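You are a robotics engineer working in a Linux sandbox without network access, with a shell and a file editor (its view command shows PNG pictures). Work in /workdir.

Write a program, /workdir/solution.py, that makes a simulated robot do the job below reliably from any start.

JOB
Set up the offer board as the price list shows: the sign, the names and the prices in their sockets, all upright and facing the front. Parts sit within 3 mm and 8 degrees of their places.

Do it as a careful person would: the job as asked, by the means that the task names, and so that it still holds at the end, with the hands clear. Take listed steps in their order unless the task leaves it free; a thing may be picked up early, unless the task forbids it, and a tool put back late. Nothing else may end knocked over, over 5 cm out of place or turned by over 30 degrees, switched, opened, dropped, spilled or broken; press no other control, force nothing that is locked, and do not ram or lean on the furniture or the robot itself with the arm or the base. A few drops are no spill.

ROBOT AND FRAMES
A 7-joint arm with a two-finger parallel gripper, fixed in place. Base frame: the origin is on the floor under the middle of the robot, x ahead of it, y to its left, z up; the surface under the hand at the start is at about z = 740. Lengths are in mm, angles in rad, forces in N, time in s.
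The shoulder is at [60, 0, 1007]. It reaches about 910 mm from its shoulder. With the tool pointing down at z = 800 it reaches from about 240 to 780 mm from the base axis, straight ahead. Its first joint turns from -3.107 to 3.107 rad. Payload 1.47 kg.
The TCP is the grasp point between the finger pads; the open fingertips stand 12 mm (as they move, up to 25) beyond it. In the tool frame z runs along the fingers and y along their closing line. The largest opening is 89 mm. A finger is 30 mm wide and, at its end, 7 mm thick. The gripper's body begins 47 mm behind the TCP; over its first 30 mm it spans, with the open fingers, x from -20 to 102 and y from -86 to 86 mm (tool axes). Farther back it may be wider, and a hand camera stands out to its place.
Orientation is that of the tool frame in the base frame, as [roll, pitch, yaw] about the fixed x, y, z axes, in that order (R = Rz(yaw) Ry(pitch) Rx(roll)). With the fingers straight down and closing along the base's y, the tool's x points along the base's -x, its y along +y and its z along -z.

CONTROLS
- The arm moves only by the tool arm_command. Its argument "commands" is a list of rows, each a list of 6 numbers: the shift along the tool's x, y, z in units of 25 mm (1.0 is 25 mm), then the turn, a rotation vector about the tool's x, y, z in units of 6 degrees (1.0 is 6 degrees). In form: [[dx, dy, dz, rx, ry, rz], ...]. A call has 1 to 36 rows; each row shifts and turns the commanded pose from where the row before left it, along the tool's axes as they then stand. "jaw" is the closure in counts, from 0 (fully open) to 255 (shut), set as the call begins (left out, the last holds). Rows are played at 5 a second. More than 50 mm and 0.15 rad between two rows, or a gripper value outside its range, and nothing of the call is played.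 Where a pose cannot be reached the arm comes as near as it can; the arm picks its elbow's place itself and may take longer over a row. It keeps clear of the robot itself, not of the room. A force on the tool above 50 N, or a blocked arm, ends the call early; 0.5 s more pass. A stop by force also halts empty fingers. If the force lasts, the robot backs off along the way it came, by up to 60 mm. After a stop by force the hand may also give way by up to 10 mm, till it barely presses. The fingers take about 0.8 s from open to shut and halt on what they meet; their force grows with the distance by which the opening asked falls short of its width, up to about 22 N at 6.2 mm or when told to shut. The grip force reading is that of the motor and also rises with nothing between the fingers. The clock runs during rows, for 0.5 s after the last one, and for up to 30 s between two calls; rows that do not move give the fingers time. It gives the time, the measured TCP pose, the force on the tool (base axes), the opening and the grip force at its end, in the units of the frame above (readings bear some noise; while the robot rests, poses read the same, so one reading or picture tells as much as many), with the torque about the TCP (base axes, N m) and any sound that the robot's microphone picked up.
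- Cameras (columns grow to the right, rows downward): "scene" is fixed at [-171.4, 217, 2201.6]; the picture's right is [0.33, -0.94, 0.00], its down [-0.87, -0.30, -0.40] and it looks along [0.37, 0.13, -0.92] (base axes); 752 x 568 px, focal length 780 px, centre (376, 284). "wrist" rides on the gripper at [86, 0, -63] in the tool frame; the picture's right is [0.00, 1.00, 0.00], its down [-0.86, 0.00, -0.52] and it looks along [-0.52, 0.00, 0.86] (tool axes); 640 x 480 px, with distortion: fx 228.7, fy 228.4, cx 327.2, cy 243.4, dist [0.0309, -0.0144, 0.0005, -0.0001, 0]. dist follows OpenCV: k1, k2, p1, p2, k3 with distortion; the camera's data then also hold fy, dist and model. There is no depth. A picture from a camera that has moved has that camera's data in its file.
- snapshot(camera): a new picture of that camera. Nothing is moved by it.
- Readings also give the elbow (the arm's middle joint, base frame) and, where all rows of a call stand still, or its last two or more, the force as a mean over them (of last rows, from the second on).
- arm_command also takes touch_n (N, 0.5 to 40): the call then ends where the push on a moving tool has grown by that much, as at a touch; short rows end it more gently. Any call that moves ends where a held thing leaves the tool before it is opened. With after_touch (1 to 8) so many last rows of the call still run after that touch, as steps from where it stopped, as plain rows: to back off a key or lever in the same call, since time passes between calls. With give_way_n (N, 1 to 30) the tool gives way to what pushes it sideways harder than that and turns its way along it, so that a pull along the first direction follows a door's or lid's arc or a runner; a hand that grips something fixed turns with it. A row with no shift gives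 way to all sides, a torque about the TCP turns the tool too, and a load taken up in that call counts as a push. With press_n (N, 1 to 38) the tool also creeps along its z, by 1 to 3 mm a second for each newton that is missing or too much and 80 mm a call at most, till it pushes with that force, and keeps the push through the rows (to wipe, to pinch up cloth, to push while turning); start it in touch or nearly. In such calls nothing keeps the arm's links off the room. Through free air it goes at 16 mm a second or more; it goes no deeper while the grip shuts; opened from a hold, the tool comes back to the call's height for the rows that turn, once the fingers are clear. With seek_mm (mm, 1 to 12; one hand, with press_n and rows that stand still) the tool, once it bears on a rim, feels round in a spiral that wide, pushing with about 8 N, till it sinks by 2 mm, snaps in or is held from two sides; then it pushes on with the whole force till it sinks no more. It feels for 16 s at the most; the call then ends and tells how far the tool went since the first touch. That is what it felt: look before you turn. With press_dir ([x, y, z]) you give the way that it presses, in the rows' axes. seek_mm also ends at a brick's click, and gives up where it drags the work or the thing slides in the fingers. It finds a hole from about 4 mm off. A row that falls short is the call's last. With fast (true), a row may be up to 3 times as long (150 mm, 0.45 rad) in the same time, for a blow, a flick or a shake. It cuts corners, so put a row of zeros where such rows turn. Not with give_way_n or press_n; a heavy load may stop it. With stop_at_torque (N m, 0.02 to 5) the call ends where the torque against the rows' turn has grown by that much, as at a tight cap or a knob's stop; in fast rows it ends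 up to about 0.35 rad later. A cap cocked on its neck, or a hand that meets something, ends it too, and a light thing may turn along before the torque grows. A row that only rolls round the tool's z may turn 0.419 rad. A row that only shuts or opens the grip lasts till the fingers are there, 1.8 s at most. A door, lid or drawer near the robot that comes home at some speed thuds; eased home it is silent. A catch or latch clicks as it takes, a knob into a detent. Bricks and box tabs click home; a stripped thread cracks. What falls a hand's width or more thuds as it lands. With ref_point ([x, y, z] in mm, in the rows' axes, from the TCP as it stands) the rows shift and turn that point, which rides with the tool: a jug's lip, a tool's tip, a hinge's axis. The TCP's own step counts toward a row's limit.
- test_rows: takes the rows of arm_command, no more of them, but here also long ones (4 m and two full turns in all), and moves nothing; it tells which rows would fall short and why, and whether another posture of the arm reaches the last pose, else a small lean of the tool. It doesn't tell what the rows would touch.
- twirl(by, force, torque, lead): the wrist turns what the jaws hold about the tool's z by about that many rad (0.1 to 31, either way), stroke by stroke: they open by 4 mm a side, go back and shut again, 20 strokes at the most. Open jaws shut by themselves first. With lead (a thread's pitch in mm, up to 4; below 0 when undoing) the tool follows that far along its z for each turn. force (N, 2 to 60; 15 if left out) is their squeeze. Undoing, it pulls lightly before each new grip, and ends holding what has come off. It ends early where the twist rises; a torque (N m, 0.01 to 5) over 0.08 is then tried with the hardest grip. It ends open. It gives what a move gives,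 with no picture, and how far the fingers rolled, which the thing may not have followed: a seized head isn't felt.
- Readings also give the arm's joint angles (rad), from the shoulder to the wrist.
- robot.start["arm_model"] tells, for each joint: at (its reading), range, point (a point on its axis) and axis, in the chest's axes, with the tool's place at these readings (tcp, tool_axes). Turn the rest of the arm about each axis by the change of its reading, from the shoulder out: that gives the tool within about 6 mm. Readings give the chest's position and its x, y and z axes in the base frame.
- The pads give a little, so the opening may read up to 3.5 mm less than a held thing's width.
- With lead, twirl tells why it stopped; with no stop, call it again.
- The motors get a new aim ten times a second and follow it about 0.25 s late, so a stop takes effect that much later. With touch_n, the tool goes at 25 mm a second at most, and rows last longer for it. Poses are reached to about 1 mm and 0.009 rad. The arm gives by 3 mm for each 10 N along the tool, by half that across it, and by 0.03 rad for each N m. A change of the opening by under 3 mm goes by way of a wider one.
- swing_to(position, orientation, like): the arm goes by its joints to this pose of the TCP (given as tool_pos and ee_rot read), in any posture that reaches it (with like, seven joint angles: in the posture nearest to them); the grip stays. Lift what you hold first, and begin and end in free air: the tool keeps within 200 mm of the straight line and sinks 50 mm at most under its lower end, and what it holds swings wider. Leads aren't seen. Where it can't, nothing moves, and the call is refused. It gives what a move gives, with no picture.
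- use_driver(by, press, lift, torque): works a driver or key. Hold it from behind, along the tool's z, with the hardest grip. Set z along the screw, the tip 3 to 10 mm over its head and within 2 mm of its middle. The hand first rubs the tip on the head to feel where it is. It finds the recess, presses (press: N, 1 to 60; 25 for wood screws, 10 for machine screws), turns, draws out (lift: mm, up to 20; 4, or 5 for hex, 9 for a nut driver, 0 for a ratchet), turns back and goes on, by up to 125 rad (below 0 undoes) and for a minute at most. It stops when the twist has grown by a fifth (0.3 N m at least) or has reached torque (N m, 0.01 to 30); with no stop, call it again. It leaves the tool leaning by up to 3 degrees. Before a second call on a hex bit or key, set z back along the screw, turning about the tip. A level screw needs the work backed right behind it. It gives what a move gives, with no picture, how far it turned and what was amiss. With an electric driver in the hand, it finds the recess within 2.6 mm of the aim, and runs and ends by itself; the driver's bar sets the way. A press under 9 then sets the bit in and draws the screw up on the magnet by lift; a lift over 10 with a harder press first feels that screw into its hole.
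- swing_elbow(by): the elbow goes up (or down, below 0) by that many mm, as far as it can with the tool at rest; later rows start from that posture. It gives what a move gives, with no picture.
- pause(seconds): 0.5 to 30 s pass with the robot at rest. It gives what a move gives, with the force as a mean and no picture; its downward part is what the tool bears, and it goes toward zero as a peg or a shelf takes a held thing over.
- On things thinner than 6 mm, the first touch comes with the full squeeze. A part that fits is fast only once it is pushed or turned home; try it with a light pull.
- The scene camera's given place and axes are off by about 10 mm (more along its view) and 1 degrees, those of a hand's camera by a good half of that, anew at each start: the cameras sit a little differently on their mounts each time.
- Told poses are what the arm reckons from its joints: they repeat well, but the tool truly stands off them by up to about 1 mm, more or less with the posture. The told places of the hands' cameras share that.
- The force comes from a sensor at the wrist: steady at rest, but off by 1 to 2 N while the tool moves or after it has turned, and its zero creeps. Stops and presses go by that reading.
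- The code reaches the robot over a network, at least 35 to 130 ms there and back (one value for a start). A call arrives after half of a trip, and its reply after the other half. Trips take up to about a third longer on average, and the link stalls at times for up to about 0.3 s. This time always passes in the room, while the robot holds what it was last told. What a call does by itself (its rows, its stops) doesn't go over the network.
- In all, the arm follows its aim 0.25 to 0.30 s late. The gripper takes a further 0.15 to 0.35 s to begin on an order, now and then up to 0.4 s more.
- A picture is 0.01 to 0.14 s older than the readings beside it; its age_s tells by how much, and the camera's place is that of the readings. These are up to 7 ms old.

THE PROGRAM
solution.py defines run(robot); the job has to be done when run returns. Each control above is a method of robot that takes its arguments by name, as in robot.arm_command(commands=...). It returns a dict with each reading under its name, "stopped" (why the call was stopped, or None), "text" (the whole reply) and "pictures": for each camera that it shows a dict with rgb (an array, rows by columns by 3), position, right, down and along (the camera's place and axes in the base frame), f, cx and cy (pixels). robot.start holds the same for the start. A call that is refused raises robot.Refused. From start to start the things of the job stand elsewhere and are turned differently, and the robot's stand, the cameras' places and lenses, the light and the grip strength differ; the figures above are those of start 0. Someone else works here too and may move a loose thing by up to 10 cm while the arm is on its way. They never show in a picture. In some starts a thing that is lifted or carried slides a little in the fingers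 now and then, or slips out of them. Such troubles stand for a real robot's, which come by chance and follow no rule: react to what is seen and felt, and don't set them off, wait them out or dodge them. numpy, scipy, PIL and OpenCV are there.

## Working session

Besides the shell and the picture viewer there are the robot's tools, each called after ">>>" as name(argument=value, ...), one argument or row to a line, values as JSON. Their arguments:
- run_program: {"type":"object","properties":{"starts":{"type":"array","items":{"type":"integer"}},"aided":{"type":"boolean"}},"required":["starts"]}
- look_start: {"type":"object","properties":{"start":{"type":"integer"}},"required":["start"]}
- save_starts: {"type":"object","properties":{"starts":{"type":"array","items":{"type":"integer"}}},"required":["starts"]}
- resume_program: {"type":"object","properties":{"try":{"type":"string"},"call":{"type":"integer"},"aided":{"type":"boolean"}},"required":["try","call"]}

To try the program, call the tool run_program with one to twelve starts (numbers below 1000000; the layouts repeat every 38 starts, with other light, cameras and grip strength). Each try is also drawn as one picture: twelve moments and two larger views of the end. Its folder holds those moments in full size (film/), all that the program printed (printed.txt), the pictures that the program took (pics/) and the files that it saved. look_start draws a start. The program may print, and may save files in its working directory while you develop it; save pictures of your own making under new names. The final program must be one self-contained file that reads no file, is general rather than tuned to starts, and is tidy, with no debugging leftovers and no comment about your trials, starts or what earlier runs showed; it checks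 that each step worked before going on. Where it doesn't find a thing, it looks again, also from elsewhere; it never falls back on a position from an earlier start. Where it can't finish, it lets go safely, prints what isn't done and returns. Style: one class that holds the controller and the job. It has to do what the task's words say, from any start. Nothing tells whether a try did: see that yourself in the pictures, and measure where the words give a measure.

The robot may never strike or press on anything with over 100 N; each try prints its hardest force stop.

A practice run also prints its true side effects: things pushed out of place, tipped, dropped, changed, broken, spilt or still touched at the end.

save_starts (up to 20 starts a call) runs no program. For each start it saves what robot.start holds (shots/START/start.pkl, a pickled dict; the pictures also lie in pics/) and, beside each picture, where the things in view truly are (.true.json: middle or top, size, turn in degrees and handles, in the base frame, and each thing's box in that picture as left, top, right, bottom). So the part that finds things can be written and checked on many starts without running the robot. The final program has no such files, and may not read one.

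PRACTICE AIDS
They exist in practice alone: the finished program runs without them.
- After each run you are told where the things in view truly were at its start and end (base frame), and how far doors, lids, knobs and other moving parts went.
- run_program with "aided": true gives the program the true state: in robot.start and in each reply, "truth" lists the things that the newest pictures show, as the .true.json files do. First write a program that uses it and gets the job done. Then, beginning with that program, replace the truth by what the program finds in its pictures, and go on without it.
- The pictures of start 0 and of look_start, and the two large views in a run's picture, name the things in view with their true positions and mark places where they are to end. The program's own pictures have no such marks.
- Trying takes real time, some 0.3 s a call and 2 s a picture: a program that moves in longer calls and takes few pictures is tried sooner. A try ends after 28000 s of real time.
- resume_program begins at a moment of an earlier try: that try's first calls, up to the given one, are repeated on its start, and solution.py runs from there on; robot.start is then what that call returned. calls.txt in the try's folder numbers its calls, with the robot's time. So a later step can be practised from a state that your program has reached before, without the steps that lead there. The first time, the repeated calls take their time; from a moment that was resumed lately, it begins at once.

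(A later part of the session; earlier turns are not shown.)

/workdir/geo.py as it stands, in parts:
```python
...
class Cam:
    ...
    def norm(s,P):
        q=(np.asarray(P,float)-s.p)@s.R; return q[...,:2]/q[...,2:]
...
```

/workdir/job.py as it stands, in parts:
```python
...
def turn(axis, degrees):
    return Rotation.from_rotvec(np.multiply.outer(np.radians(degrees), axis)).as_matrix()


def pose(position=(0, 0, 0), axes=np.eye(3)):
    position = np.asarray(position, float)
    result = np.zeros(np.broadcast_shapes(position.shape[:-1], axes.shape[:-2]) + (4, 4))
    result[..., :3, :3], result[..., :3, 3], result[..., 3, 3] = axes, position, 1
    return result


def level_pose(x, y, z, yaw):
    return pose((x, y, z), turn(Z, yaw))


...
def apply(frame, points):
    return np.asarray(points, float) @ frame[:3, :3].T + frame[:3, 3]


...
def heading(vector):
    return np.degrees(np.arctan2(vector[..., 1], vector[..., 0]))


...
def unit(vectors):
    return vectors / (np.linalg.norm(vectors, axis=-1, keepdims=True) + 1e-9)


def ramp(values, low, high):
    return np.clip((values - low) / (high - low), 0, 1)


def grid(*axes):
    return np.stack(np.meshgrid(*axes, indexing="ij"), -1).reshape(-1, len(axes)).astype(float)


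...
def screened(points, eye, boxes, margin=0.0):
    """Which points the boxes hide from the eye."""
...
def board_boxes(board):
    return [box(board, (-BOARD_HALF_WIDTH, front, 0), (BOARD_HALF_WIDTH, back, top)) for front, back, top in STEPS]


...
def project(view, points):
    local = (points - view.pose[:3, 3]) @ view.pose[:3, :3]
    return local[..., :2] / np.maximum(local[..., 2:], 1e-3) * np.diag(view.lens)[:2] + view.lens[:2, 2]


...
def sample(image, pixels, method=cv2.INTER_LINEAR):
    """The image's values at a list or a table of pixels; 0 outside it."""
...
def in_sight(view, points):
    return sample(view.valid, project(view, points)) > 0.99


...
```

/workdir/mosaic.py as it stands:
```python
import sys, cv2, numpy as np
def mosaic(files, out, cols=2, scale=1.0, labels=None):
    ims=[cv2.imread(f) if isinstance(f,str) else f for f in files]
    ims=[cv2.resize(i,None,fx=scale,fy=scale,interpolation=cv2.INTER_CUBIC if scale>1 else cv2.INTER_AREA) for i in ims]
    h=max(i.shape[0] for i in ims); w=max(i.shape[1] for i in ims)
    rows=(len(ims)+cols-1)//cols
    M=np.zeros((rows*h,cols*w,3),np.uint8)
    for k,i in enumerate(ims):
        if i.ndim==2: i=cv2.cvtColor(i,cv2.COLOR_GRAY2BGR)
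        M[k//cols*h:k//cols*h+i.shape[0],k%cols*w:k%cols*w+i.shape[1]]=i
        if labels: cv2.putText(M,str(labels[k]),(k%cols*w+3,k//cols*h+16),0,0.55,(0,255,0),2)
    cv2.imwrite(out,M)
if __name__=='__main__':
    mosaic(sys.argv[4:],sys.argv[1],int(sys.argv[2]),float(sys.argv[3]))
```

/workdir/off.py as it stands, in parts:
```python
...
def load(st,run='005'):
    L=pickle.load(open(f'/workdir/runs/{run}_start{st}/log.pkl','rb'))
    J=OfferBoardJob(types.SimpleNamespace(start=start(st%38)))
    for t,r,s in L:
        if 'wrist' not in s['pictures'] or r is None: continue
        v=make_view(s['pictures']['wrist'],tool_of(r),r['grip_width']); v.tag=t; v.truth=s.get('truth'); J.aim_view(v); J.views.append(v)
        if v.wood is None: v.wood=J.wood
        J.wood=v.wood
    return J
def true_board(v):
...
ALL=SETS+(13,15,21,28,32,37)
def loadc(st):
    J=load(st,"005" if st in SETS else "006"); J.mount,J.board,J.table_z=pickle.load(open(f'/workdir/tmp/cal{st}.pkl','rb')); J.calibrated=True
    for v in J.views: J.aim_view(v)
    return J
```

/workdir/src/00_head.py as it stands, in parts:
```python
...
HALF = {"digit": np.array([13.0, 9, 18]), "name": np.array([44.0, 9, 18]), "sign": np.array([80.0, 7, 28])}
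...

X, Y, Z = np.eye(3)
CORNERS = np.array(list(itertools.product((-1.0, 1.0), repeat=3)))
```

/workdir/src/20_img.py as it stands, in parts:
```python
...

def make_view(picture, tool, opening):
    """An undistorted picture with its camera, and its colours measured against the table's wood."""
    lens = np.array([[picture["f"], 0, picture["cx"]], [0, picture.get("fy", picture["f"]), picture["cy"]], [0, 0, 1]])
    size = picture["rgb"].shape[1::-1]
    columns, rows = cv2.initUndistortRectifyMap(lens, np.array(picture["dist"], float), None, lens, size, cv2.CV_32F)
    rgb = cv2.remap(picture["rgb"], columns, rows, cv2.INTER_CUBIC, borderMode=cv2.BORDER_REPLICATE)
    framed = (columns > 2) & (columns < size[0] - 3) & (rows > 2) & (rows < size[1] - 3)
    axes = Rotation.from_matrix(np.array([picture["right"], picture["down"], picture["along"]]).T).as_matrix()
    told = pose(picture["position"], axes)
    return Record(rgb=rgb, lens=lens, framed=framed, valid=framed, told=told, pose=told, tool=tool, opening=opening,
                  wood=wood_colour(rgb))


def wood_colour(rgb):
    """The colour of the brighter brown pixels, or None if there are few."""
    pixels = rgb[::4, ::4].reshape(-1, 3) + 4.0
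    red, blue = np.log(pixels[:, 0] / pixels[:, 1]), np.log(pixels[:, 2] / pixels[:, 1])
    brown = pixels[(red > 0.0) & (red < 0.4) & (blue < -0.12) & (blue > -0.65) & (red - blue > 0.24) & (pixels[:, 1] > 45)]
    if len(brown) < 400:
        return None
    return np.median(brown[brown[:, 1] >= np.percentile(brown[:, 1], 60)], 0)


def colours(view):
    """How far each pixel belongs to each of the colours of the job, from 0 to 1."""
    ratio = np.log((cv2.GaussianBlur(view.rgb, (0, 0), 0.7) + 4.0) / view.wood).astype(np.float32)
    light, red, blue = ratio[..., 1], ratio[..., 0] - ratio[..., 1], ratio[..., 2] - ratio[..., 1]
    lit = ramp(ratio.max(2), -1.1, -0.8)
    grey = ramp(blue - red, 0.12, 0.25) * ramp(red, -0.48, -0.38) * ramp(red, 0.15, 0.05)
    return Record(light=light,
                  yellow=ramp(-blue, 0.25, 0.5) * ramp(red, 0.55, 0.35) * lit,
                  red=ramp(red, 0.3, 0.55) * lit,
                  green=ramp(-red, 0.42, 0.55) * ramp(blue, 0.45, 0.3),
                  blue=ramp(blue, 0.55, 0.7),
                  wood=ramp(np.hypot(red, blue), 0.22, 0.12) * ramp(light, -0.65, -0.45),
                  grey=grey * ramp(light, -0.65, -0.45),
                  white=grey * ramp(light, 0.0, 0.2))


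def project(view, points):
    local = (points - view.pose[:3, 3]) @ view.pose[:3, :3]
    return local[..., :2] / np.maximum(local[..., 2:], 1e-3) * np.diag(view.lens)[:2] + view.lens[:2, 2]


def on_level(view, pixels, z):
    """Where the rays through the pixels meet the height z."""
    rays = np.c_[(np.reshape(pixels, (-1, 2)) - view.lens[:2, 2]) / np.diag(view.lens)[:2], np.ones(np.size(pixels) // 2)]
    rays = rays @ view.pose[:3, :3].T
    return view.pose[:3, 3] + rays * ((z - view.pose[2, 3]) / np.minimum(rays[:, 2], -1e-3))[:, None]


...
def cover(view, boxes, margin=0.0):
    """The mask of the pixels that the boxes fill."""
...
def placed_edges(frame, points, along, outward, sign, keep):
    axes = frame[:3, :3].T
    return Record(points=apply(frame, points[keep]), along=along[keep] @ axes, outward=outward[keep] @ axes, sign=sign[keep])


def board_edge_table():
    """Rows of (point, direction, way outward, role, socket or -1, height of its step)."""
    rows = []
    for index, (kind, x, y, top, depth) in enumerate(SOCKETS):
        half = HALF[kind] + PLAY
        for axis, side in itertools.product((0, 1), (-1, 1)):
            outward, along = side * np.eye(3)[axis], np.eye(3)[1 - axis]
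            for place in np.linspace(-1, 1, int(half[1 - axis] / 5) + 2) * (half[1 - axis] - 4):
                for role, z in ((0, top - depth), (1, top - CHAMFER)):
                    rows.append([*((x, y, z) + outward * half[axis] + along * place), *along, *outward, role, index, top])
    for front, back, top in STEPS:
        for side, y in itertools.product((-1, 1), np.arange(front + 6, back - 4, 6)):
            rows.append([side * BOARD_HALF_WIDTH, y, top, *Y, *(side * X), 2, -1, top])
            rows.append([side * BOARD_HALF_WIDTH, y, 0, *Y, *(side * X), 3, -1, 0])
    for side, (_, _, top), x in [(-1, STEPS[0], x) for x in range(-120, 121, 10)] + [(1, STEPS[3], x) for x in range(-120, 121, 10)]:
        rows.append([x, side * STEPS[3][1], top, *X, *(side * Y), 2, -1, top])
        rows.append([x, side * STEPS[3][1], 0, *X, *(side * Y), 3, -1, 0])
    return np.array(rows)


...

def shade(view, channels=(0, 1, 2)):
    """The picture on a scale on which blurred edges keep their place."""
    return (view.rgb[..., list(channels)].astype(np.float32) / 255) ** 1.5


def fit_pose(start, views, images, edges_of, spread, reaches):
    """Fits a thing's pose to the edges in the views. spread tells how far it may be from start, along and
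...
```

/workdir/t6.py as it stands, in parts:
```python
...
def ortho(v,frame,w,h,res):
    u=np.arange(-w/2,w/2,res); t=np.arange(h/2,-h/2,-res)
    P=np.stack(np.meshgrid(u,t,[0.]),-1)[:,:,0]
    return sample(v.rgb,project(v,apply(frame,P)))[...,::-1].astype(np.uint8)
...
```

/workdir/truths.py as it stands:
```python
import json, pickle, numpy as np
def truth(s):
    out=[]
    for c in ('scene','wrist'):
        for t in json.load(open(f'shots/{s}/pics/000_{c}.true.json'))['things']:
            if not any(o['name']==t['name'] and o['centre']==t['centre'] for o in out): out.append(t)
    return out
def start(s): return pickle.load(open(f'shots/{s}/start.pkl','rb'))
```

View /workdir/tmp/a.png

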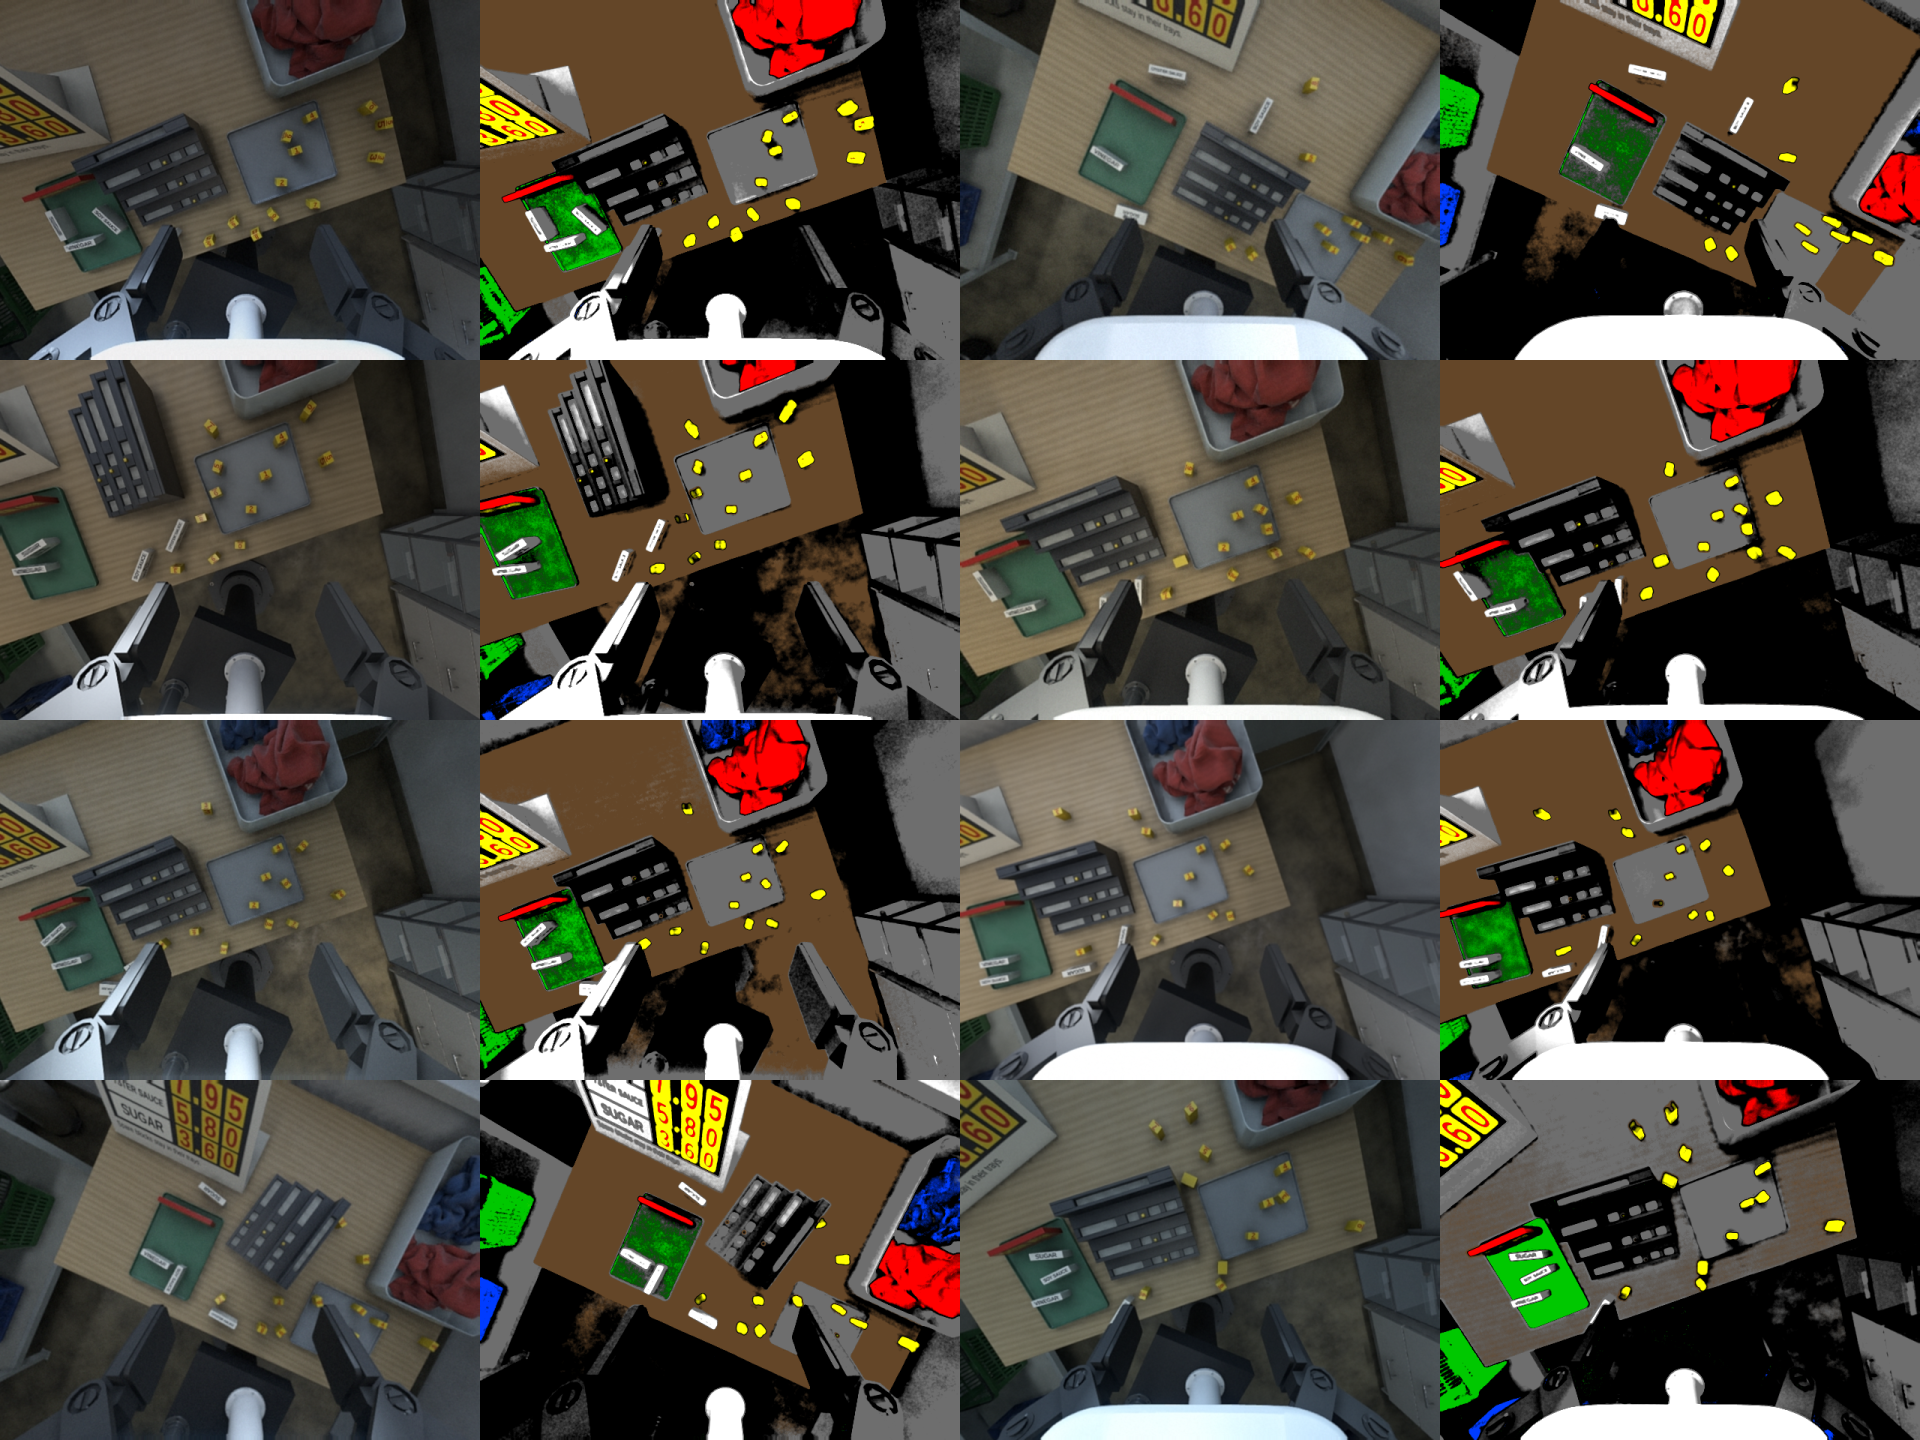

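```bash
cd /workdir && cat >> off.py <<'E'
WORD=dict(zip('zero one two three four five six seven eight nine'.split(),'0123456789'))
def true_parts(st,v=None):
    """upright parts etc. from the union of start truth and the view's truth"""
    T=list(v.truth) if v is not None else []
    out=[]
    for t in T:
        n=t['name']
        if 'block' in n or 'sign' in n:
            kind='sign' if 'sign' in n else 'name' if 'name' in n else 'digit'
            label='SPECIAL OFFER' if kind=='sign' else n.replace(' name block','').upper() if kind=='name' else WORD[n.split()[1]]
            out.append(Record(kind=kind,label=label,tilt=t['tilt'],pose=level_pose(*t['centre'],t['yaw']),raw=t))
    return out
def true_thing(v,name):
    for t in v.truth:
        if t['name']==name: return t
E
cat > t8.py <<'E'
from off import *
def lc(p): 
    p=np.array(p,float)+4; return np.stack([np.log(p[:,1]),np.log(p[:,0]/p[:,1]),np.log(p[:,2]/p[:,1])],1)
for st in ALL:
    J=loadc(st); S={k:[] for k in 'wood ytop yside white wside red green tray'.split()}; W=[]
    for v in J.views:
        g=cv2.GaussianBlur(v.rgb,(0,0),.7)
        def take(k,pts):
            pts=np.array(pts,float).reshape(-1,3); ok=in_sight(v,pts)
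            if ok.any(): S[k]+=list(sample(g,project(v,pts[ok])))
        P=true_parts(st,v)
        n=len(S['wood']); take('wood',apply(J.board,[(x,y,0) for x in range(-100,101,20) for y in (-115,-125,170,190)]))
        if len(S['wood'])-n>30: W.append(np.median(lc(S['wood'][n:]),0)[0])
        if v.tag!='mid': continue
        for p in P:
            if p.tilt or np.linalg.norm(p.pose[:3,3]-v.pose[:3,3])>300: continue
            e=apply(np.linalg.inv(p.pose),v.pose[:3,3])
            if p.kind=='digit':
                take('ytop',apply(p.pose,[(-9,3,18),(9,3,18)]))
                if abs(e[0])>90: take('yside',apply(p.pose,[(13*np.sign(e[0]),0,z) for z in (-10,0,10)]))
            if p.kind=='name':
                take('white',apply(p.pose,[(x,6.5,18) for x in (-30,0,30)]))
                if e[1]>70: take('wside',apply(p.pose,[(x,9,0) for x in (-30,0,30)]))
            if p.kind=='sign': take('red',apply(p.pose,[(x,0,28) for x in (-50,0,50)]))
        for k,nm in (('green','name tray'),('tray','number tray')):
            t=true_thing(v,nm)
            if t: take(k,apply(level_pose(*t['centre'][:2],744,t['yaw']),grid([-70,-30,30,70],[-70,-30,30,70],[0])))
    w=np.median(lc(S['wood']),0)
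    print(st,'wood',w,'light range',np.ptp(W).round(2),' '.join(f'{k}{np.median(lc(S[k]),0)-w}' for k in list(S)[1:] if S[k]))
    if st in(7,21,22): print('    ytop blue',np.percentile(lc(S['ytop'])[:,2]-w[2],[5,50,80,95,100]),np.array(W))
E
python t8.py
```

```text
25 wood [ 4.44  0.08 -0.17] light range 0.13 ytop[ 0.72 -0.01 -1.  ] yside[-0.08  0.04 -0.92] white[ 0.75 -0.11  0.19] wside[-0.02 -0.19  0.18] red[-0.34  0.58  0.11] green[-0.15 -0.39  0.04] tray[ 0.29 -0.16  0.26]
22 wood [ 4.56  0.01 -0.14] light range 0.24 ytop[ 0.38  0.01 -0.95] white[ 0.71 -0.1   0.17] wside[ 0.22 -0.18  0.2 ] red[-0.36  0.69  0.16] green[-0.16 -0.43  0.04] tray[-0.17 -0.16  0.24]
    ytop blue [-1.12 -0.95 -0.59 -0.43 -0.36] [4.59 4.47 4.56 4.63 4.51 4.42 4.66]
6 wood [ 4.65  0.07 -0.18] light range 0.18 ytop[ 0.33  0.   -0.8 ] yside[-0.48  0.01 -0.85] white[ 0.62 -0.1   0.17] red[-0.56  0.72  0.12] green[-0.08 -0.44  0.03] tray[-0.07 -0.14  0.23]
19 wood [ 4.65  0.08 -0.16] light range 0.32 ytop[ 0.29  0.03 -1.  ] yside[-0.51  0.01 -0.85] white[ 0.52 -0.09  0.13] wside[ 0.01 -0.22  0.2 ] red[-0.6   0.76  0.16] green[-0.18 -0.4  -0.  ] tray[-0.1  -0.13  0.2 ]
7 wood [ 4.53  0.1  -0.18] light range 0.17 ytop[ 0.33  0.02 -1.01] yside[-0.42  0.04 -0.96] white[ 0.57 -0.09  0.15] wside[-0.12 -0.19  0.19] red[-0.53  0.72  0.16] green[-0.15 -0.4   0.02] tray[-0.15 -0.14  0.21]
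    ytop blue [-1.18 -1.01 -0.74 -0.6  -0.52] [4.65 4.53 4.48 4.5  4.52 4.51]
18 wood [ 4.47  0.1  -0.21] light range 0.3 ytop[ 0.42  0.01 -0.93] yside[-0.38  0.02 -0.89] white[ 0.62 -0.1   0.15] wside[-0.23 -0.19  0.09] green[-0.13 -0.41  0.03] tray[-0.17 -0.14  0.22]
14 wood [ 4.71  0.11 -0.24] light range 0.17 ytop[ 0.45  0.   -1.01] yside[-0.39  0.04 -0.91] white[ 0.61 -0.1   0.17] wside[-0.02 -0.18  0.18] red[-0.31  0.58  0.14] green[-0.15 -0.42  0.03] tray[-0.01 -0.15  0.23]
3 wood [ 4.5   0.04 -0.22] light range 0.51 ytop[ 0.45  0.01 -0.99] yside[-0.33  0.02 -0.88] white[ 0.64 -0.1   0.18] wside[-0.01 -0.11  0.18] red[-0.54  0.69  0.13] green[-0.16 -0.44  0.03] tray[ 0.03 -0.16  0.25]
13 wood [ 4.43  0.05 -0.16] light range 0.51 ytop[ 0.48  0.01 -0.89] yside[-0.24  0.02 -0.86] white[ 0.67 -0.1   0.16] wside[ 0.16 -0.2   0.22] red[-0.4   0.67  0.13] green[-0.11 -0.43  0.03] tray[-0.   -0.15  0.23]
15 wood [ 4.4   0.07 -0.19] light range 0.44 ytop[ 0.49  0.03 -0.98] yside[-0.17  0.04 -0.91] white[ 0.61 -0.08  0.13] wside[ 0.21 -0.11  0.15] red[-0.62  0.84  0.08] green[-0.15 -0.46 -0.02] tray[-0.16 -0.14  0.2 ]
21 wood [ 4.7   0.09 -0.16] light range 0.38 ytop[ 0.44  0.   -0.73] yside[-0.42  0.01 -0.67] white[ 0.56 -0.1   0.16] wside[ 0.04 -0.09  0.17] red[-0.4   0.72  0.16] green[-0.03 -0.42  0.04] tray[-0.05 -0.15  0.23]
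    ytop blue [-1.07 -0.73 -0.62 -0.3  -0.15] [4.8  4.66 4.53 4.48 4.71 4.72 4.63 4.86]
28 wood [ 4.54  0.09 -0.23] light range 0.53 ytop[ 0.39  0.02 -0.97] yside[-0.5   0.02 -0.77] white[ 0.65 -0.09  0.16] wside[-0.07 -0.18  0.2 ] red[-0.55  0.63  0.11] green[-0.16 -0.42  0.02] tray[-0.21 -0.14  0.23]
32 wood [ 4.6   0.05 -0.14] light range 0.27 ytop[ 0.38  0.01 -0.97] yside[-0.29  0.02 -0.91] white[ 0.66 -0.1   0.16] wside[ 0.   -0.15  0.14] red[-0.68  0.74  0.17] green[-0.17 -0.43  0.04] tray[-0.12 -0.15  0.23]
37 wood [ 4.73  0.08 -0.23] light range 0.36 ytop[ 0.28  0.01 -1.  ] yside[-0.33  0.01 -0.95] white[ 0.54 -0.09  0.17] wside[-0.28 -0.24  0.25] red[-0.6   0.72  0.19] green[-0.3  -0.41  0.02] tray[-0.23 -0.15  0.24]
```

```bash
cd /workdir && cat > t8.py <<'E'
from off import *
J=loadc(15)
print([ (v.tag,[t for t in v.truth if 'block' not in t['name'] and 'tray' not in t['name'] and 'offer' not in t['name']]) for v in J.views[:5]])
v=J.views[3]
im=v.rgb[130:330,30:300,::-1]; im=(255*(im/255.)**.7).astype(np.uint8)
v=J.views[1]
im2=v.rgb[0:200,200:560,::-1]; im2=(255*(im2/255.)**.7).astype(np.uint8)
mosaic([im,im2],'tmp/a.png',1,4)
E
python t8.py
```

```text
[('survey', []), ('survey', []), ('survey', []), ('out', []), ('out', [])]
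```

View /workdir/tmp/a.png

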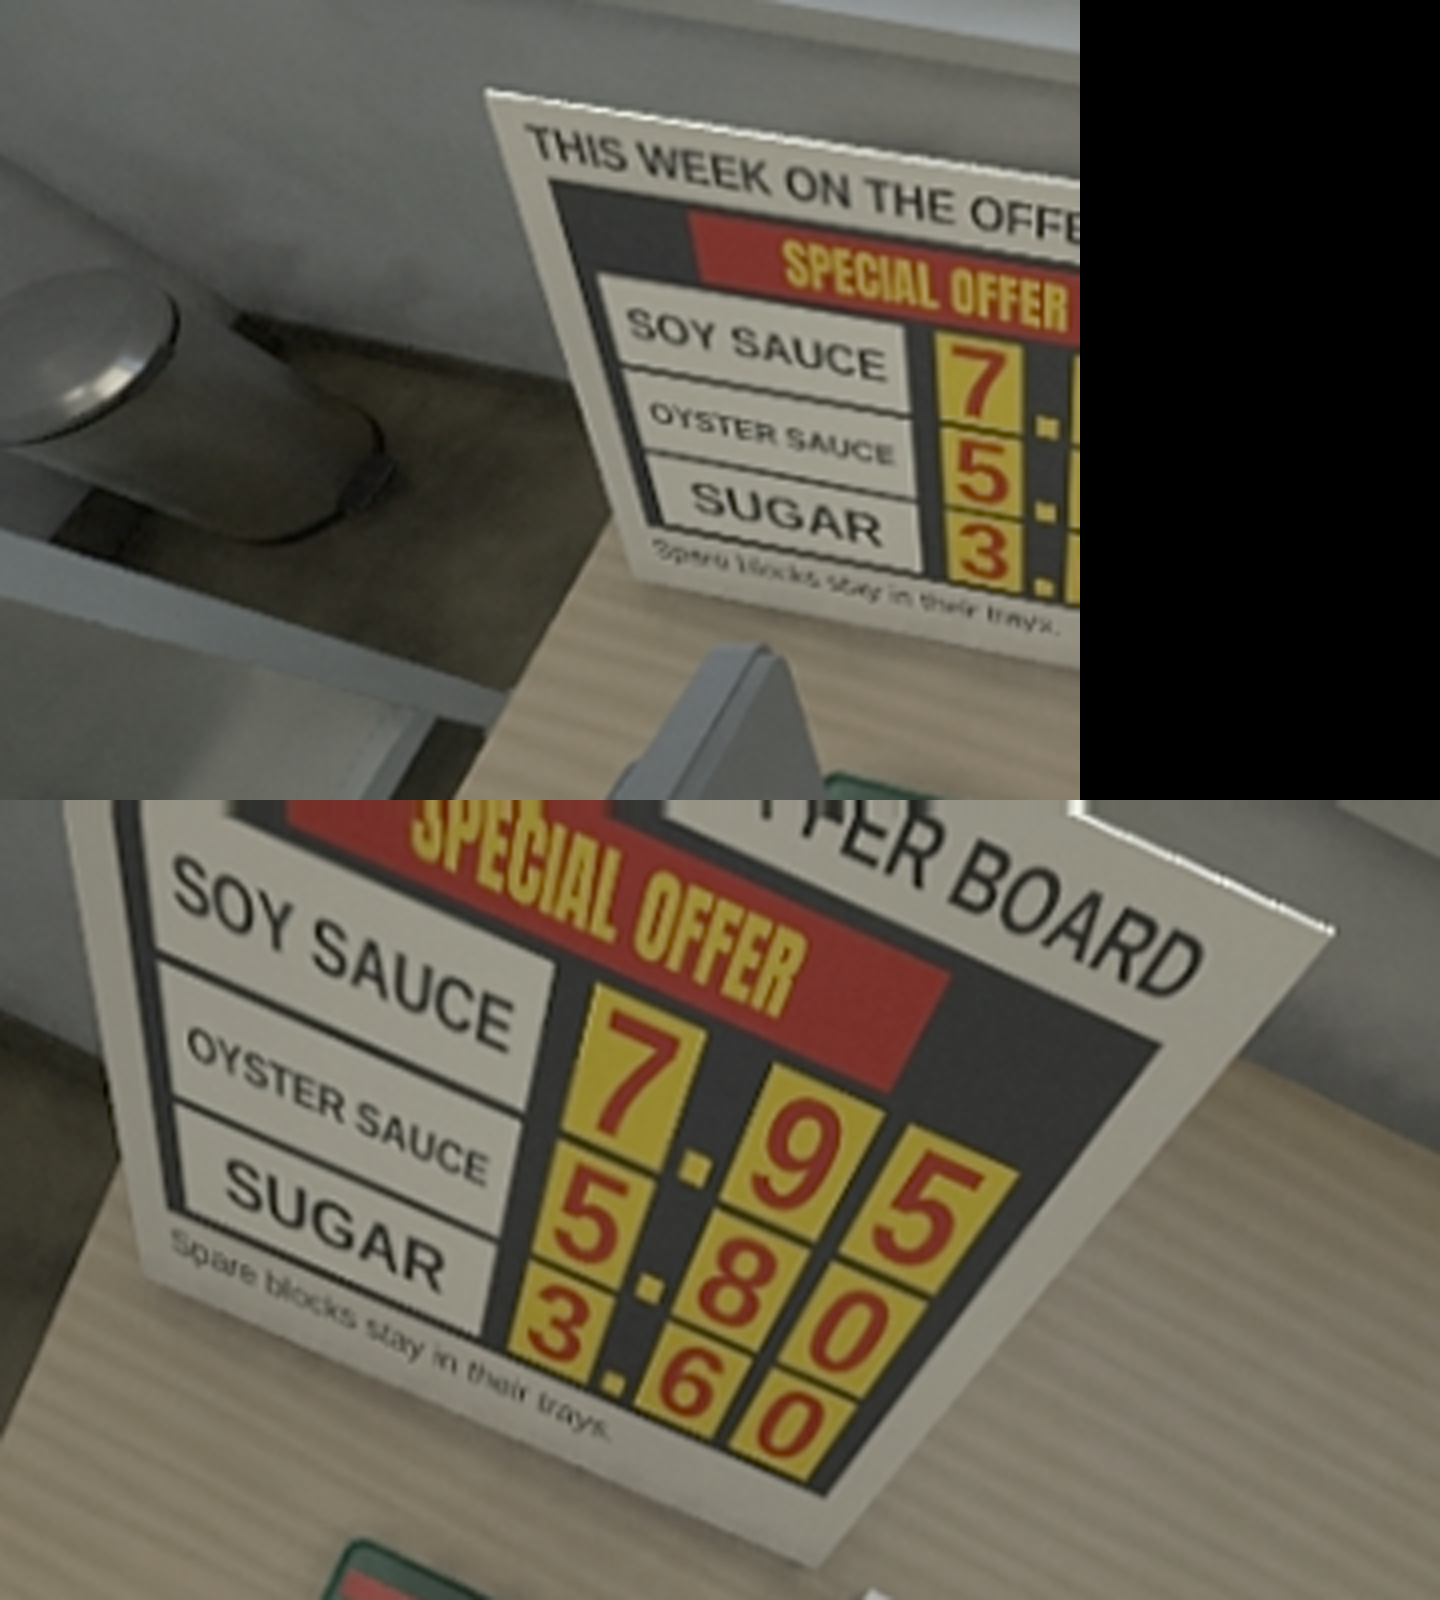

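```bash
cd /workdir && cat > t8.py <<'E'
from off import *
from t6 import ortho
J=loadc(15)
obs=[(3,(-1,1),(151.5,152.2)),(3,(-1,0),(189,274)),(1,(1,1),(533.5,32.5)),(1,(-1,0),(236.7,118)),(1,(1,0),(405,192))]
def F(p): return level_pose(p[0],p[1],p[6],p[2])@pose((0,0,0),turn(X,90-p[3]))
def res(p): return np.concatenate([project(J.views[k],apply(F(p),[(a*p[4]/2,b*p[5],0)]))[0]-np.array(px)+.4 for k,(a,b),px in obs])
r=least_squares(res,[700,290,-88,25,420,297,742]); print(r.x,r.fun)
f=F(r.x)@pose((0,150,0))
ims=[ortho(J.views[k],f,440,320,.4) for k in (1,3)]
for im in ims:
    im[:]=255*(im/255.)**.7
    for x in range(-200,201,20):
        for y in range(0,301,20): cv2.circle(im,(int((x+220)/.4),int((310-y)/.4)),3 if x%100==0 and y%100==0 else 1,(0,255,0),-1)
mosaic(ims,'tmp/a.png',1,1)
E
python t8.py
```

```text
[655.17 288.54 -88.21  30.14 421.08 300.21 744.07] [ 0.16  0.39  0.    0.05  0.31  0.02 -0.25 -0.08 -0.51 -0.29]
```

View /workdir/tmp/a.png

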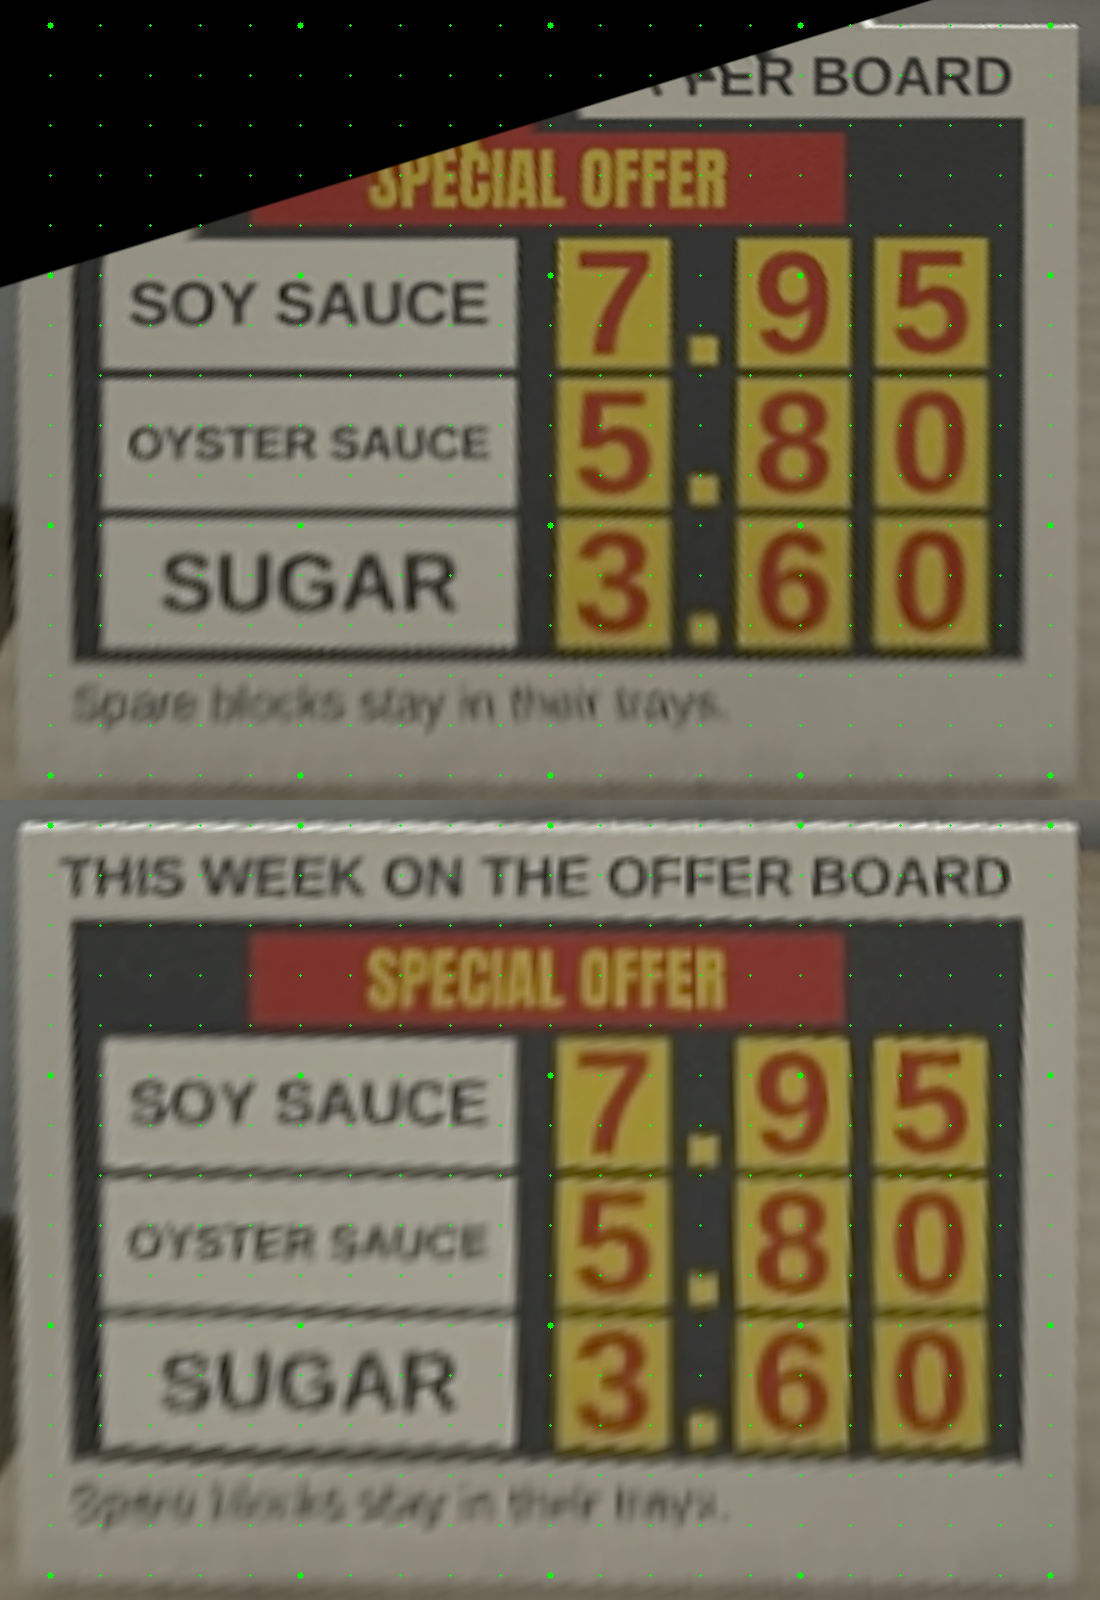

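```bash
cd /workdir
python - <<'E'
import re
s=open('/workdir/src/20_img.py').read()
a=s.index('def make_view'); b=s.index('def project')
s=s[:a]+'''def make_view(picture, tool, opening):
    """An undistorted picture with its camera and the hand's pose."""
    lens = np.array([[picture["f"], 0, picture["cx"]], [0, picture.get("fy", picture["f"]), picture["cy"]], [0, 0, 1]])
    size = picture["rgb"].shape[1::-1]
    columns, rows = cv2.initUndistortRectifyMap(lens, np.array(picture["dist"], float), None, lens, size, cv2.CV_32F)
    rgb = cv2.remap(picture["rgb"], columns, rows, cv2.INTER_CUBIC, borderMode=cv2.BORDER_REPLICATE)
    framed = (columns > 2) & (columns < size[0] - 3) & (rows > 2) & (rows < size[1] - 3)
    axes = Rotation.from_matrix(np.array([picture["right"], picture["down"], picture["along"]]).T).as_matrix()
    told = pose(picture["position"], axes)
    return Record(rgb=rgb, lens=lens, framed=framed, valid=framed, told=told, pose=told, tool=tool, opening=opening)


def tints(rgb):
    """Brightness, redness and blueness, as logarithms."""
    logs = np.log(rgb.astype(np.float32) + 4)
    return np.stack([logs[..., 1], logs[..., 0] - logs[..., 1], logs[..., 2] - logs[..., 1]], -1)


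def wood_tint(view, known=None):
    """The tint of the table's wood: of the brighter brown pixels, or of those that are like the known tint."""
    pixels = tints(cv2.blur(view.rgb, (3, 3))[::4, ::4]).reshape(-1, 3)
    light, red, blue = pixels.T
    if known is None:
        brown = pixels[(abs(red - 0.08) < 0.16) & (abs(blue + 0.22) < 0.18) & (red - blue > 0.08) & (light > 3.8)]
        return np.median(brown[brown[:, 0] >= np.median(brown[:, 0])], 0)
    alike = light[(np.hypot(red - known[1], blue - known[2]) < 0.06) & (abs(light - known[0]) < 0.5)]
    return np.r_[np.percentile(alike, 65), known[1:]] if len(alike) > 800 else known


def colours(view, wood):
    """How far each pixel belongs to each of the colours of the job, from 0 to 1."""
    light, red, blue = np.moveaxis(tints(cv2.GaussianBlur(view.rgb, (0, 0), 0.7)) - np.float32(wood), 2, 0)
    lit = ramp(light + np.maximum(red, 0), -1.1, -0.8)
    grey = ramp(blue - red, 0.08, 0.18) * ramp(red, -0.36, -0.28) * ramp(blue, 0.5, 0.4) * ramp(light, -0.65, -0.45)
    maps = Record(light=light, grey=grey, white=grey * ramp(light, 0.15, 0.4),
                  yellow=ramp(-blue, 0.15, 0.45) * ramp(red, 0.5, 0.3) * lit,
                  red=ramp(red, 0.25, 0.5) * lit,
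                  green=ramp(-red, 0.26, 0.36) * ramp(blue, 0.3, 0.18) * lit,
                  blue=ramp(blue, 0.4, 0.55),
                  wood=ramp(np.hypot(red, blue), 0.16, 0.09) * ramp(light, -0.65, -0.45))
    maps.digit = maps.sign = np.minimum(maps.yellow + maps.red, 1)
    maps.name = 0.6 * grey + 0.4 * maps.white
    return maps


'''+s[b:]
a=s.index('def board_edge_table')
b=s.index('def shade')
board=s[a:b]
s=s[:a]+s[b:]
open('/workdir/src/20_img.py','w').write(s)
open('/workdir/src/22_board.py','w').write('\n\n# ---------------------------------------------------------------- how the things look\n\n'+board.rstrip()+'\n')
E
cat > src/24_parts.py <<'E'


def part_edge_table(half):
    """Rows of (point, direction, normals of the two faces that meet there)."""
    rows = []
    for axis, first, second in itertools.product(range(3), (-1, 1), (-1, 1)):
        along, normals = np.eye(3)[axis], np.eye(3)[[axis - 1, axis - 2]] * [[first], [second]]
        for place in np.linspace(-1, 1, int(np.sqrt(half[axis]) * 1.4) + 1) * (half[axis] - 2.5):
            rows.append([along * place + normals.sum(0) * half, along, *normals])
    return np.array(rows)


PART_EDGES = {kind: part_edge_table(half) for kind, half in HALF.items()}
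PLAIN_CHANNELS = {"digit": (0, 2), "name": (0, 1, 2), "sign": (0, 1, 2)}


def part_edges(view, frame, kind, hiders):
    """A part's edges in sight. The white top of a name is brighter than all round it."""
    points, along, normals = PART_EDGES[kind][:, 0], PART_EDGES[kind][:, 1], PART_EDGES[kind][:, 2:]
    eye, world = view.pose[:3, 3], apply(frame, points)
    facing = np.einsum("nij,nj->ni", normals, unit((eye - world) @ frame[:3, :3]))
    keep = (facing.max(1) > 0.03) & in_sight(view, world) & ~screened(world + 6 * unit(eye - world), eye, hiders, 1.5)
    rise = normals @ frame[2, :3]
    on_top = (rise.max(1) > 0.9) & (kind == "name")
    outward = np.where(on_top[:, None], normals[np.arange(len(points)), rise.argmin(1)], normals.sum(1))
    return placed_edges(frame, points, along, outward, -1 * on_top, keep)


def outline_scores(view, image, kind, axes, middles):
    """How well a colour map fills and ends at the outline of a part, for each of some nearby middles."""
    points, along, normals = (PART_EDGES[kind][:, k] @ axes.T for k in (0, 1, slice(2, 4)))
    way = view.pose[:3, 3] - middles.mean(0)
    facing = np.einsum("nij,nj->ni", normals, way - points)
    rim = facing[:, 0] * facing[:, 1] < 0
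    across = unit(np.cross(along, way - points))[rim]
    across *= np.sign(np.sum(across * normals[rim].sum(1), 1))[:, None] * max(2.0, np.linalg.norm(way) / 130)
    inside, outside = (sample(image, project(view, middles[:, None] + group)).mean(1) for group in
                       (np.r_[points[rim] - across, points[rim][::2] / 2], points[rim] + across))
    return inside - outside


def search_part(view, image, kind, pixels, ground):
    """The likeliest pose for each way of resting, of a part whose middle shows at one of the pixels."""
    found = []
    for rest in RESTS:
        height = ground + abs(rest[2]) @ HALF[kind]
        cells = np.unique(np.round(on_level(view, pixels, height)[:, :2] / 3), axis=0) * 3
        middles = np.c_[cells, np.full(len(cells), height)][::1 + len(cells) // 600]
        step = 120 / (abs(rest[0]) @ HALF[kind]) ** 0.9
        turns = turn(Z, np.arange(0, 180, step)) @ rest
        scores = np.array([outline_scores(view, image, kind, axes, middles) for axes in turns])
        i, j = np.unravel_index(scores.argmax(), scores.shape)
        found.append(pose(middles[j], turns[i]))
    return found
E
python - <<'E'
s=open('/workdir/src/00_head.py').read()
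s=s.replace('''
X, Y, Z = np.eye(3)
''','''
# The price list leans back on its stand. Its fields as (x, y, half width, half height), from the middle of its foot.
SHEET_LEAN, SHEET_HALF_WIDTH, SHEET_HEIGHT = 30.0, 210.0, 300.0
FIELDS = tuple((x, y, half, 26.0) for y in (76.6, 132.8, 188.6)
               for x, half in ((-95.3, 83.0), (26.4, 22.5), (98.4, 22.5), (153.4, 22.5)))
TRAYS = {"grey": (125.0, 105.0), "green": (100.0, 140.0)}
BASKET = (148.0, 215.0, 85.0)

X, Y, Z = np.eye(3)
RESTS = (np.eye(3), np.array([X, -Z, Y]), np.array([Z, Y, -X]))
''')
open('/workdir/src/00_head.py','w').write(s)
s=open('/workdir/off.py').read()
s=s.replace('''        if v.wood is None: v.wood=J.wood
        J.wood=v.wood
''','''    J.wood=wood_tint(J.views[1])
    for v in J.views: v.wood=wood_tint(v,J.wood)
''')
open('/workdir/off.py','w').write(s)
E
cat > t9.py <<'E'
from off import *
import collections
E=collections.defaultdict(list)
for st in ALL:
    J=loadc(st)
    for v in J.views:
        if v.tag!='mid': continue
        P=true_parts(st,v); c=None
        for p in P:
            d=np.linalg.norm(p.pose[:3,3]-v.pose[:3,3])
            if p.tilt or d>330: continue
            hid=board_boxes(J.board)+[(q.pose,HALF[q.kind]) for q in P if q is not p]
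            pts=apply(p.pose,CORNERS*HALF[p.kind])
            if not in_sight(v,pts).all() or screened(pts+3*Z,v.pose[:3,3],hid).any(): continue
            if c is None: c=colours(v,v.wood)
            img=cv2.GaussianBlur(getattr(c,p.kind),(0,0),1.0)
            m=cover(v,[(p.pose,HALF[p.kind])])&(img>.5); px=np.argwhere(m)[:,::-1]
            if len(px)<10: print('nocolour',st,p.label); continue
            t=time.time()
            H=search_part(v,img,p.kind,px,p.pose[2,3]-HALF[p.kind][2]+J.table_z-740); R=[]
            sh=shade(v,PLAIN_CHANNELS[p.kind])
            for h in H:
                up=abs(h[2,:3]); f,s,n=fit_pose(h,[v],[sh],lambda vv,fr:part_edges(vv,fr,p.kind,hid),np.r_[6-5.7*up,.003+.2*up],(4,3,2,2,1.5))
                R.append((s,outline_scores(v,img,p.kind,f[:3,:3],f[None,:3,3])[0],f))
            b=int(np.argmax([s+o for s,o,_ in R])); f=R[0][2]
            E[p.kind].append([st,b,np.linalg.norm((f-p.pose)[:2,3]),abs((heading(f[:3,0])-heading(p.pose[:3,0])+90)%180-90),R[0][0],R[0][1],max(s+o for s,o,_ in R[1:])-R[0][0]-R[0][1],d,time.time()-t])
for k,e in E.items():
    e=np.array(e); print(k,len(e),'wrong rest',(e[:,1]>0).sum()); print(np.percentile(e[:,2:],[0,5,50,95,100],axis=0)); print(e[(e[:,1]>0)|(e[:,2]>4)|(e[:,3]>5)])
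E
python t9.py
```

```text
digit 349 wrong rest 2
[[  0.11   0.     0.22   0.15  -0.94 213.14   0.07]
 [  0.29   0.06   0.74   0.62  -0.78 228.23   0.07]
 [  1.13   0.65   0.92   0.85  -0.53 265.34   0.08]
 [  2.52   2.71   1.     0.96  -0.18 318.65   0.1 ]
 [ 15.63  57.24   1.     0.99   0.07 328.75   0.11]]
[[  6.     2.     5.96  40.06   0.43   0.32   0.06 285.29   0.07]
 [ 19.     0.     4.21   6.54   0.4    0.72  -0.01 227.55   0.08]
 [ 19.     0.     2.34   5.98   0.64   0.79  -0.37 233.2    0.08]
 [ 18.     0.     1.98  57.24   0.35   0.15  -0.05 241.39   0.07]
 [ 18.     2.     2.38  17.01   0.32   0.75   0.07 224.76   0.08]
 [ 15.     0.     1.86  29.34   0.49   0.27  -0.13 249.05   0.07]
 [ 21.     0.     7.37   7.33   0.4    0.27  -0.18 256.22   0.07]
 [ 28.     0.     7.86   1.12   0.61   0.23  -0.28 239.11   0.08]
 [ 32.     0.    15.63  32.5    0.22   0.15  -0.09 225.91   0.07]]
name 80 wrong rest 0
[[  0.08   0.     0.44   0.36  -1.1  220.76   0.13]
 [  0.2    0.01   0.66   0.54  -0.93 226.34   0.16]
 [  1.21   0.19   0.92   0.69  -0.73 268.82   0.19]
 [  2.6    0.58   1.     0.87  -0.38 314.79   0.26]
 [  5.69   7.52   1.     0.9   -0.21 329.65   0.28]]
[[ 15.     0.     3.7    5.7    0.49   0.36  -0.21 320.73   0.17]
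 [ 37.     0.     5.69   7.52   0.44   0.56  -0.39 227.95   0.17]]
sign 17 wrong rest 0
[[  0.24   0.03   0.55   0.5   -1.28 205.61   0.31]
 [  0.4    0.03   0.68   0.58  -1.21 224.98   0.31]
 [  0.95   0.17   0.96   0.75  -0.99 260.61   0.4 ]
 [  3.19   0.5    1.     0.87  -0.6  308.15   0.47]
 [  4.86   0.58   1.     0.87  -0.41 318.08   0.48]]
[[ 21.     0.     4.86   0.29   0.55   0.5   -0.41 247.18   0.45]]
```

```bash
cd /workdir && cat >> off.py <<'E'
def draw_box(im,v,frame,half,col,scale=1,org=(0,0)):
    P=(project(v,apply(frame,CORNERS*half))-org+.5)*scale-.5
    for i in range(8):
        for b in (1,2,4):
            if not i&b: cv2.line(im,tuple(np.round(P[i]*16).clip(-1e6,1e6).astype(int)),tuple(np.round(P[i|b]*16).clip(-1e6,1e6).astype(int)),col,1,cv2.LINE_AA,4)
def crop(v,point,r=40,scale=4,img=None):
    c=project(v,np.array(point)).round().astype(int)-r
    src=v.rgb[...,::-1] if img is None else cv2.cvtColor((img*255).clip(0,255).astype(np.uint8),cv2.COLOR_GRAY2BGR)
    im=cv2.warpAffine(np.ascontiguousarray(src),np.float32([[1,0,-c[0]],[0,1,-c[1]]]),(2*r,2*r))
    return cv2.resize(im,None,fx=scale,fy=scale,interpolation=cv2.INTER_CUBIC),c
E
python - <<'E'
s=open('/workdir/t9.py').read()
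s=s.replace("for k,e in E.items():","""            e=E[p.kind][-1]
            if e[1]>0 or e[2]>4 or e[3]>5:
                im,o=crop(v,p.pose[:3,3],50,3); im2=im.copy(); draw_box(im2,v,p.pose,HALF[p.kind],(0,255,0),3,o); draw_box(im2,v,f,HALF[p.kind],(255,0,255),3,o); I+=[np.vstack([im,im2,crop(v,p.pose[:3,3],50,3,img)[0]])]
mosaic(I,'tmp/a.png',6)
for k,e in E.items():""").replace("for st in ALL:","I=[]\nfor st in (6,19,18,15,21,28,32,37):")
open('/workdir/t9b.py','w').write(s)
E
python t9b.py >/dev/null
```

```text
(no output)
```

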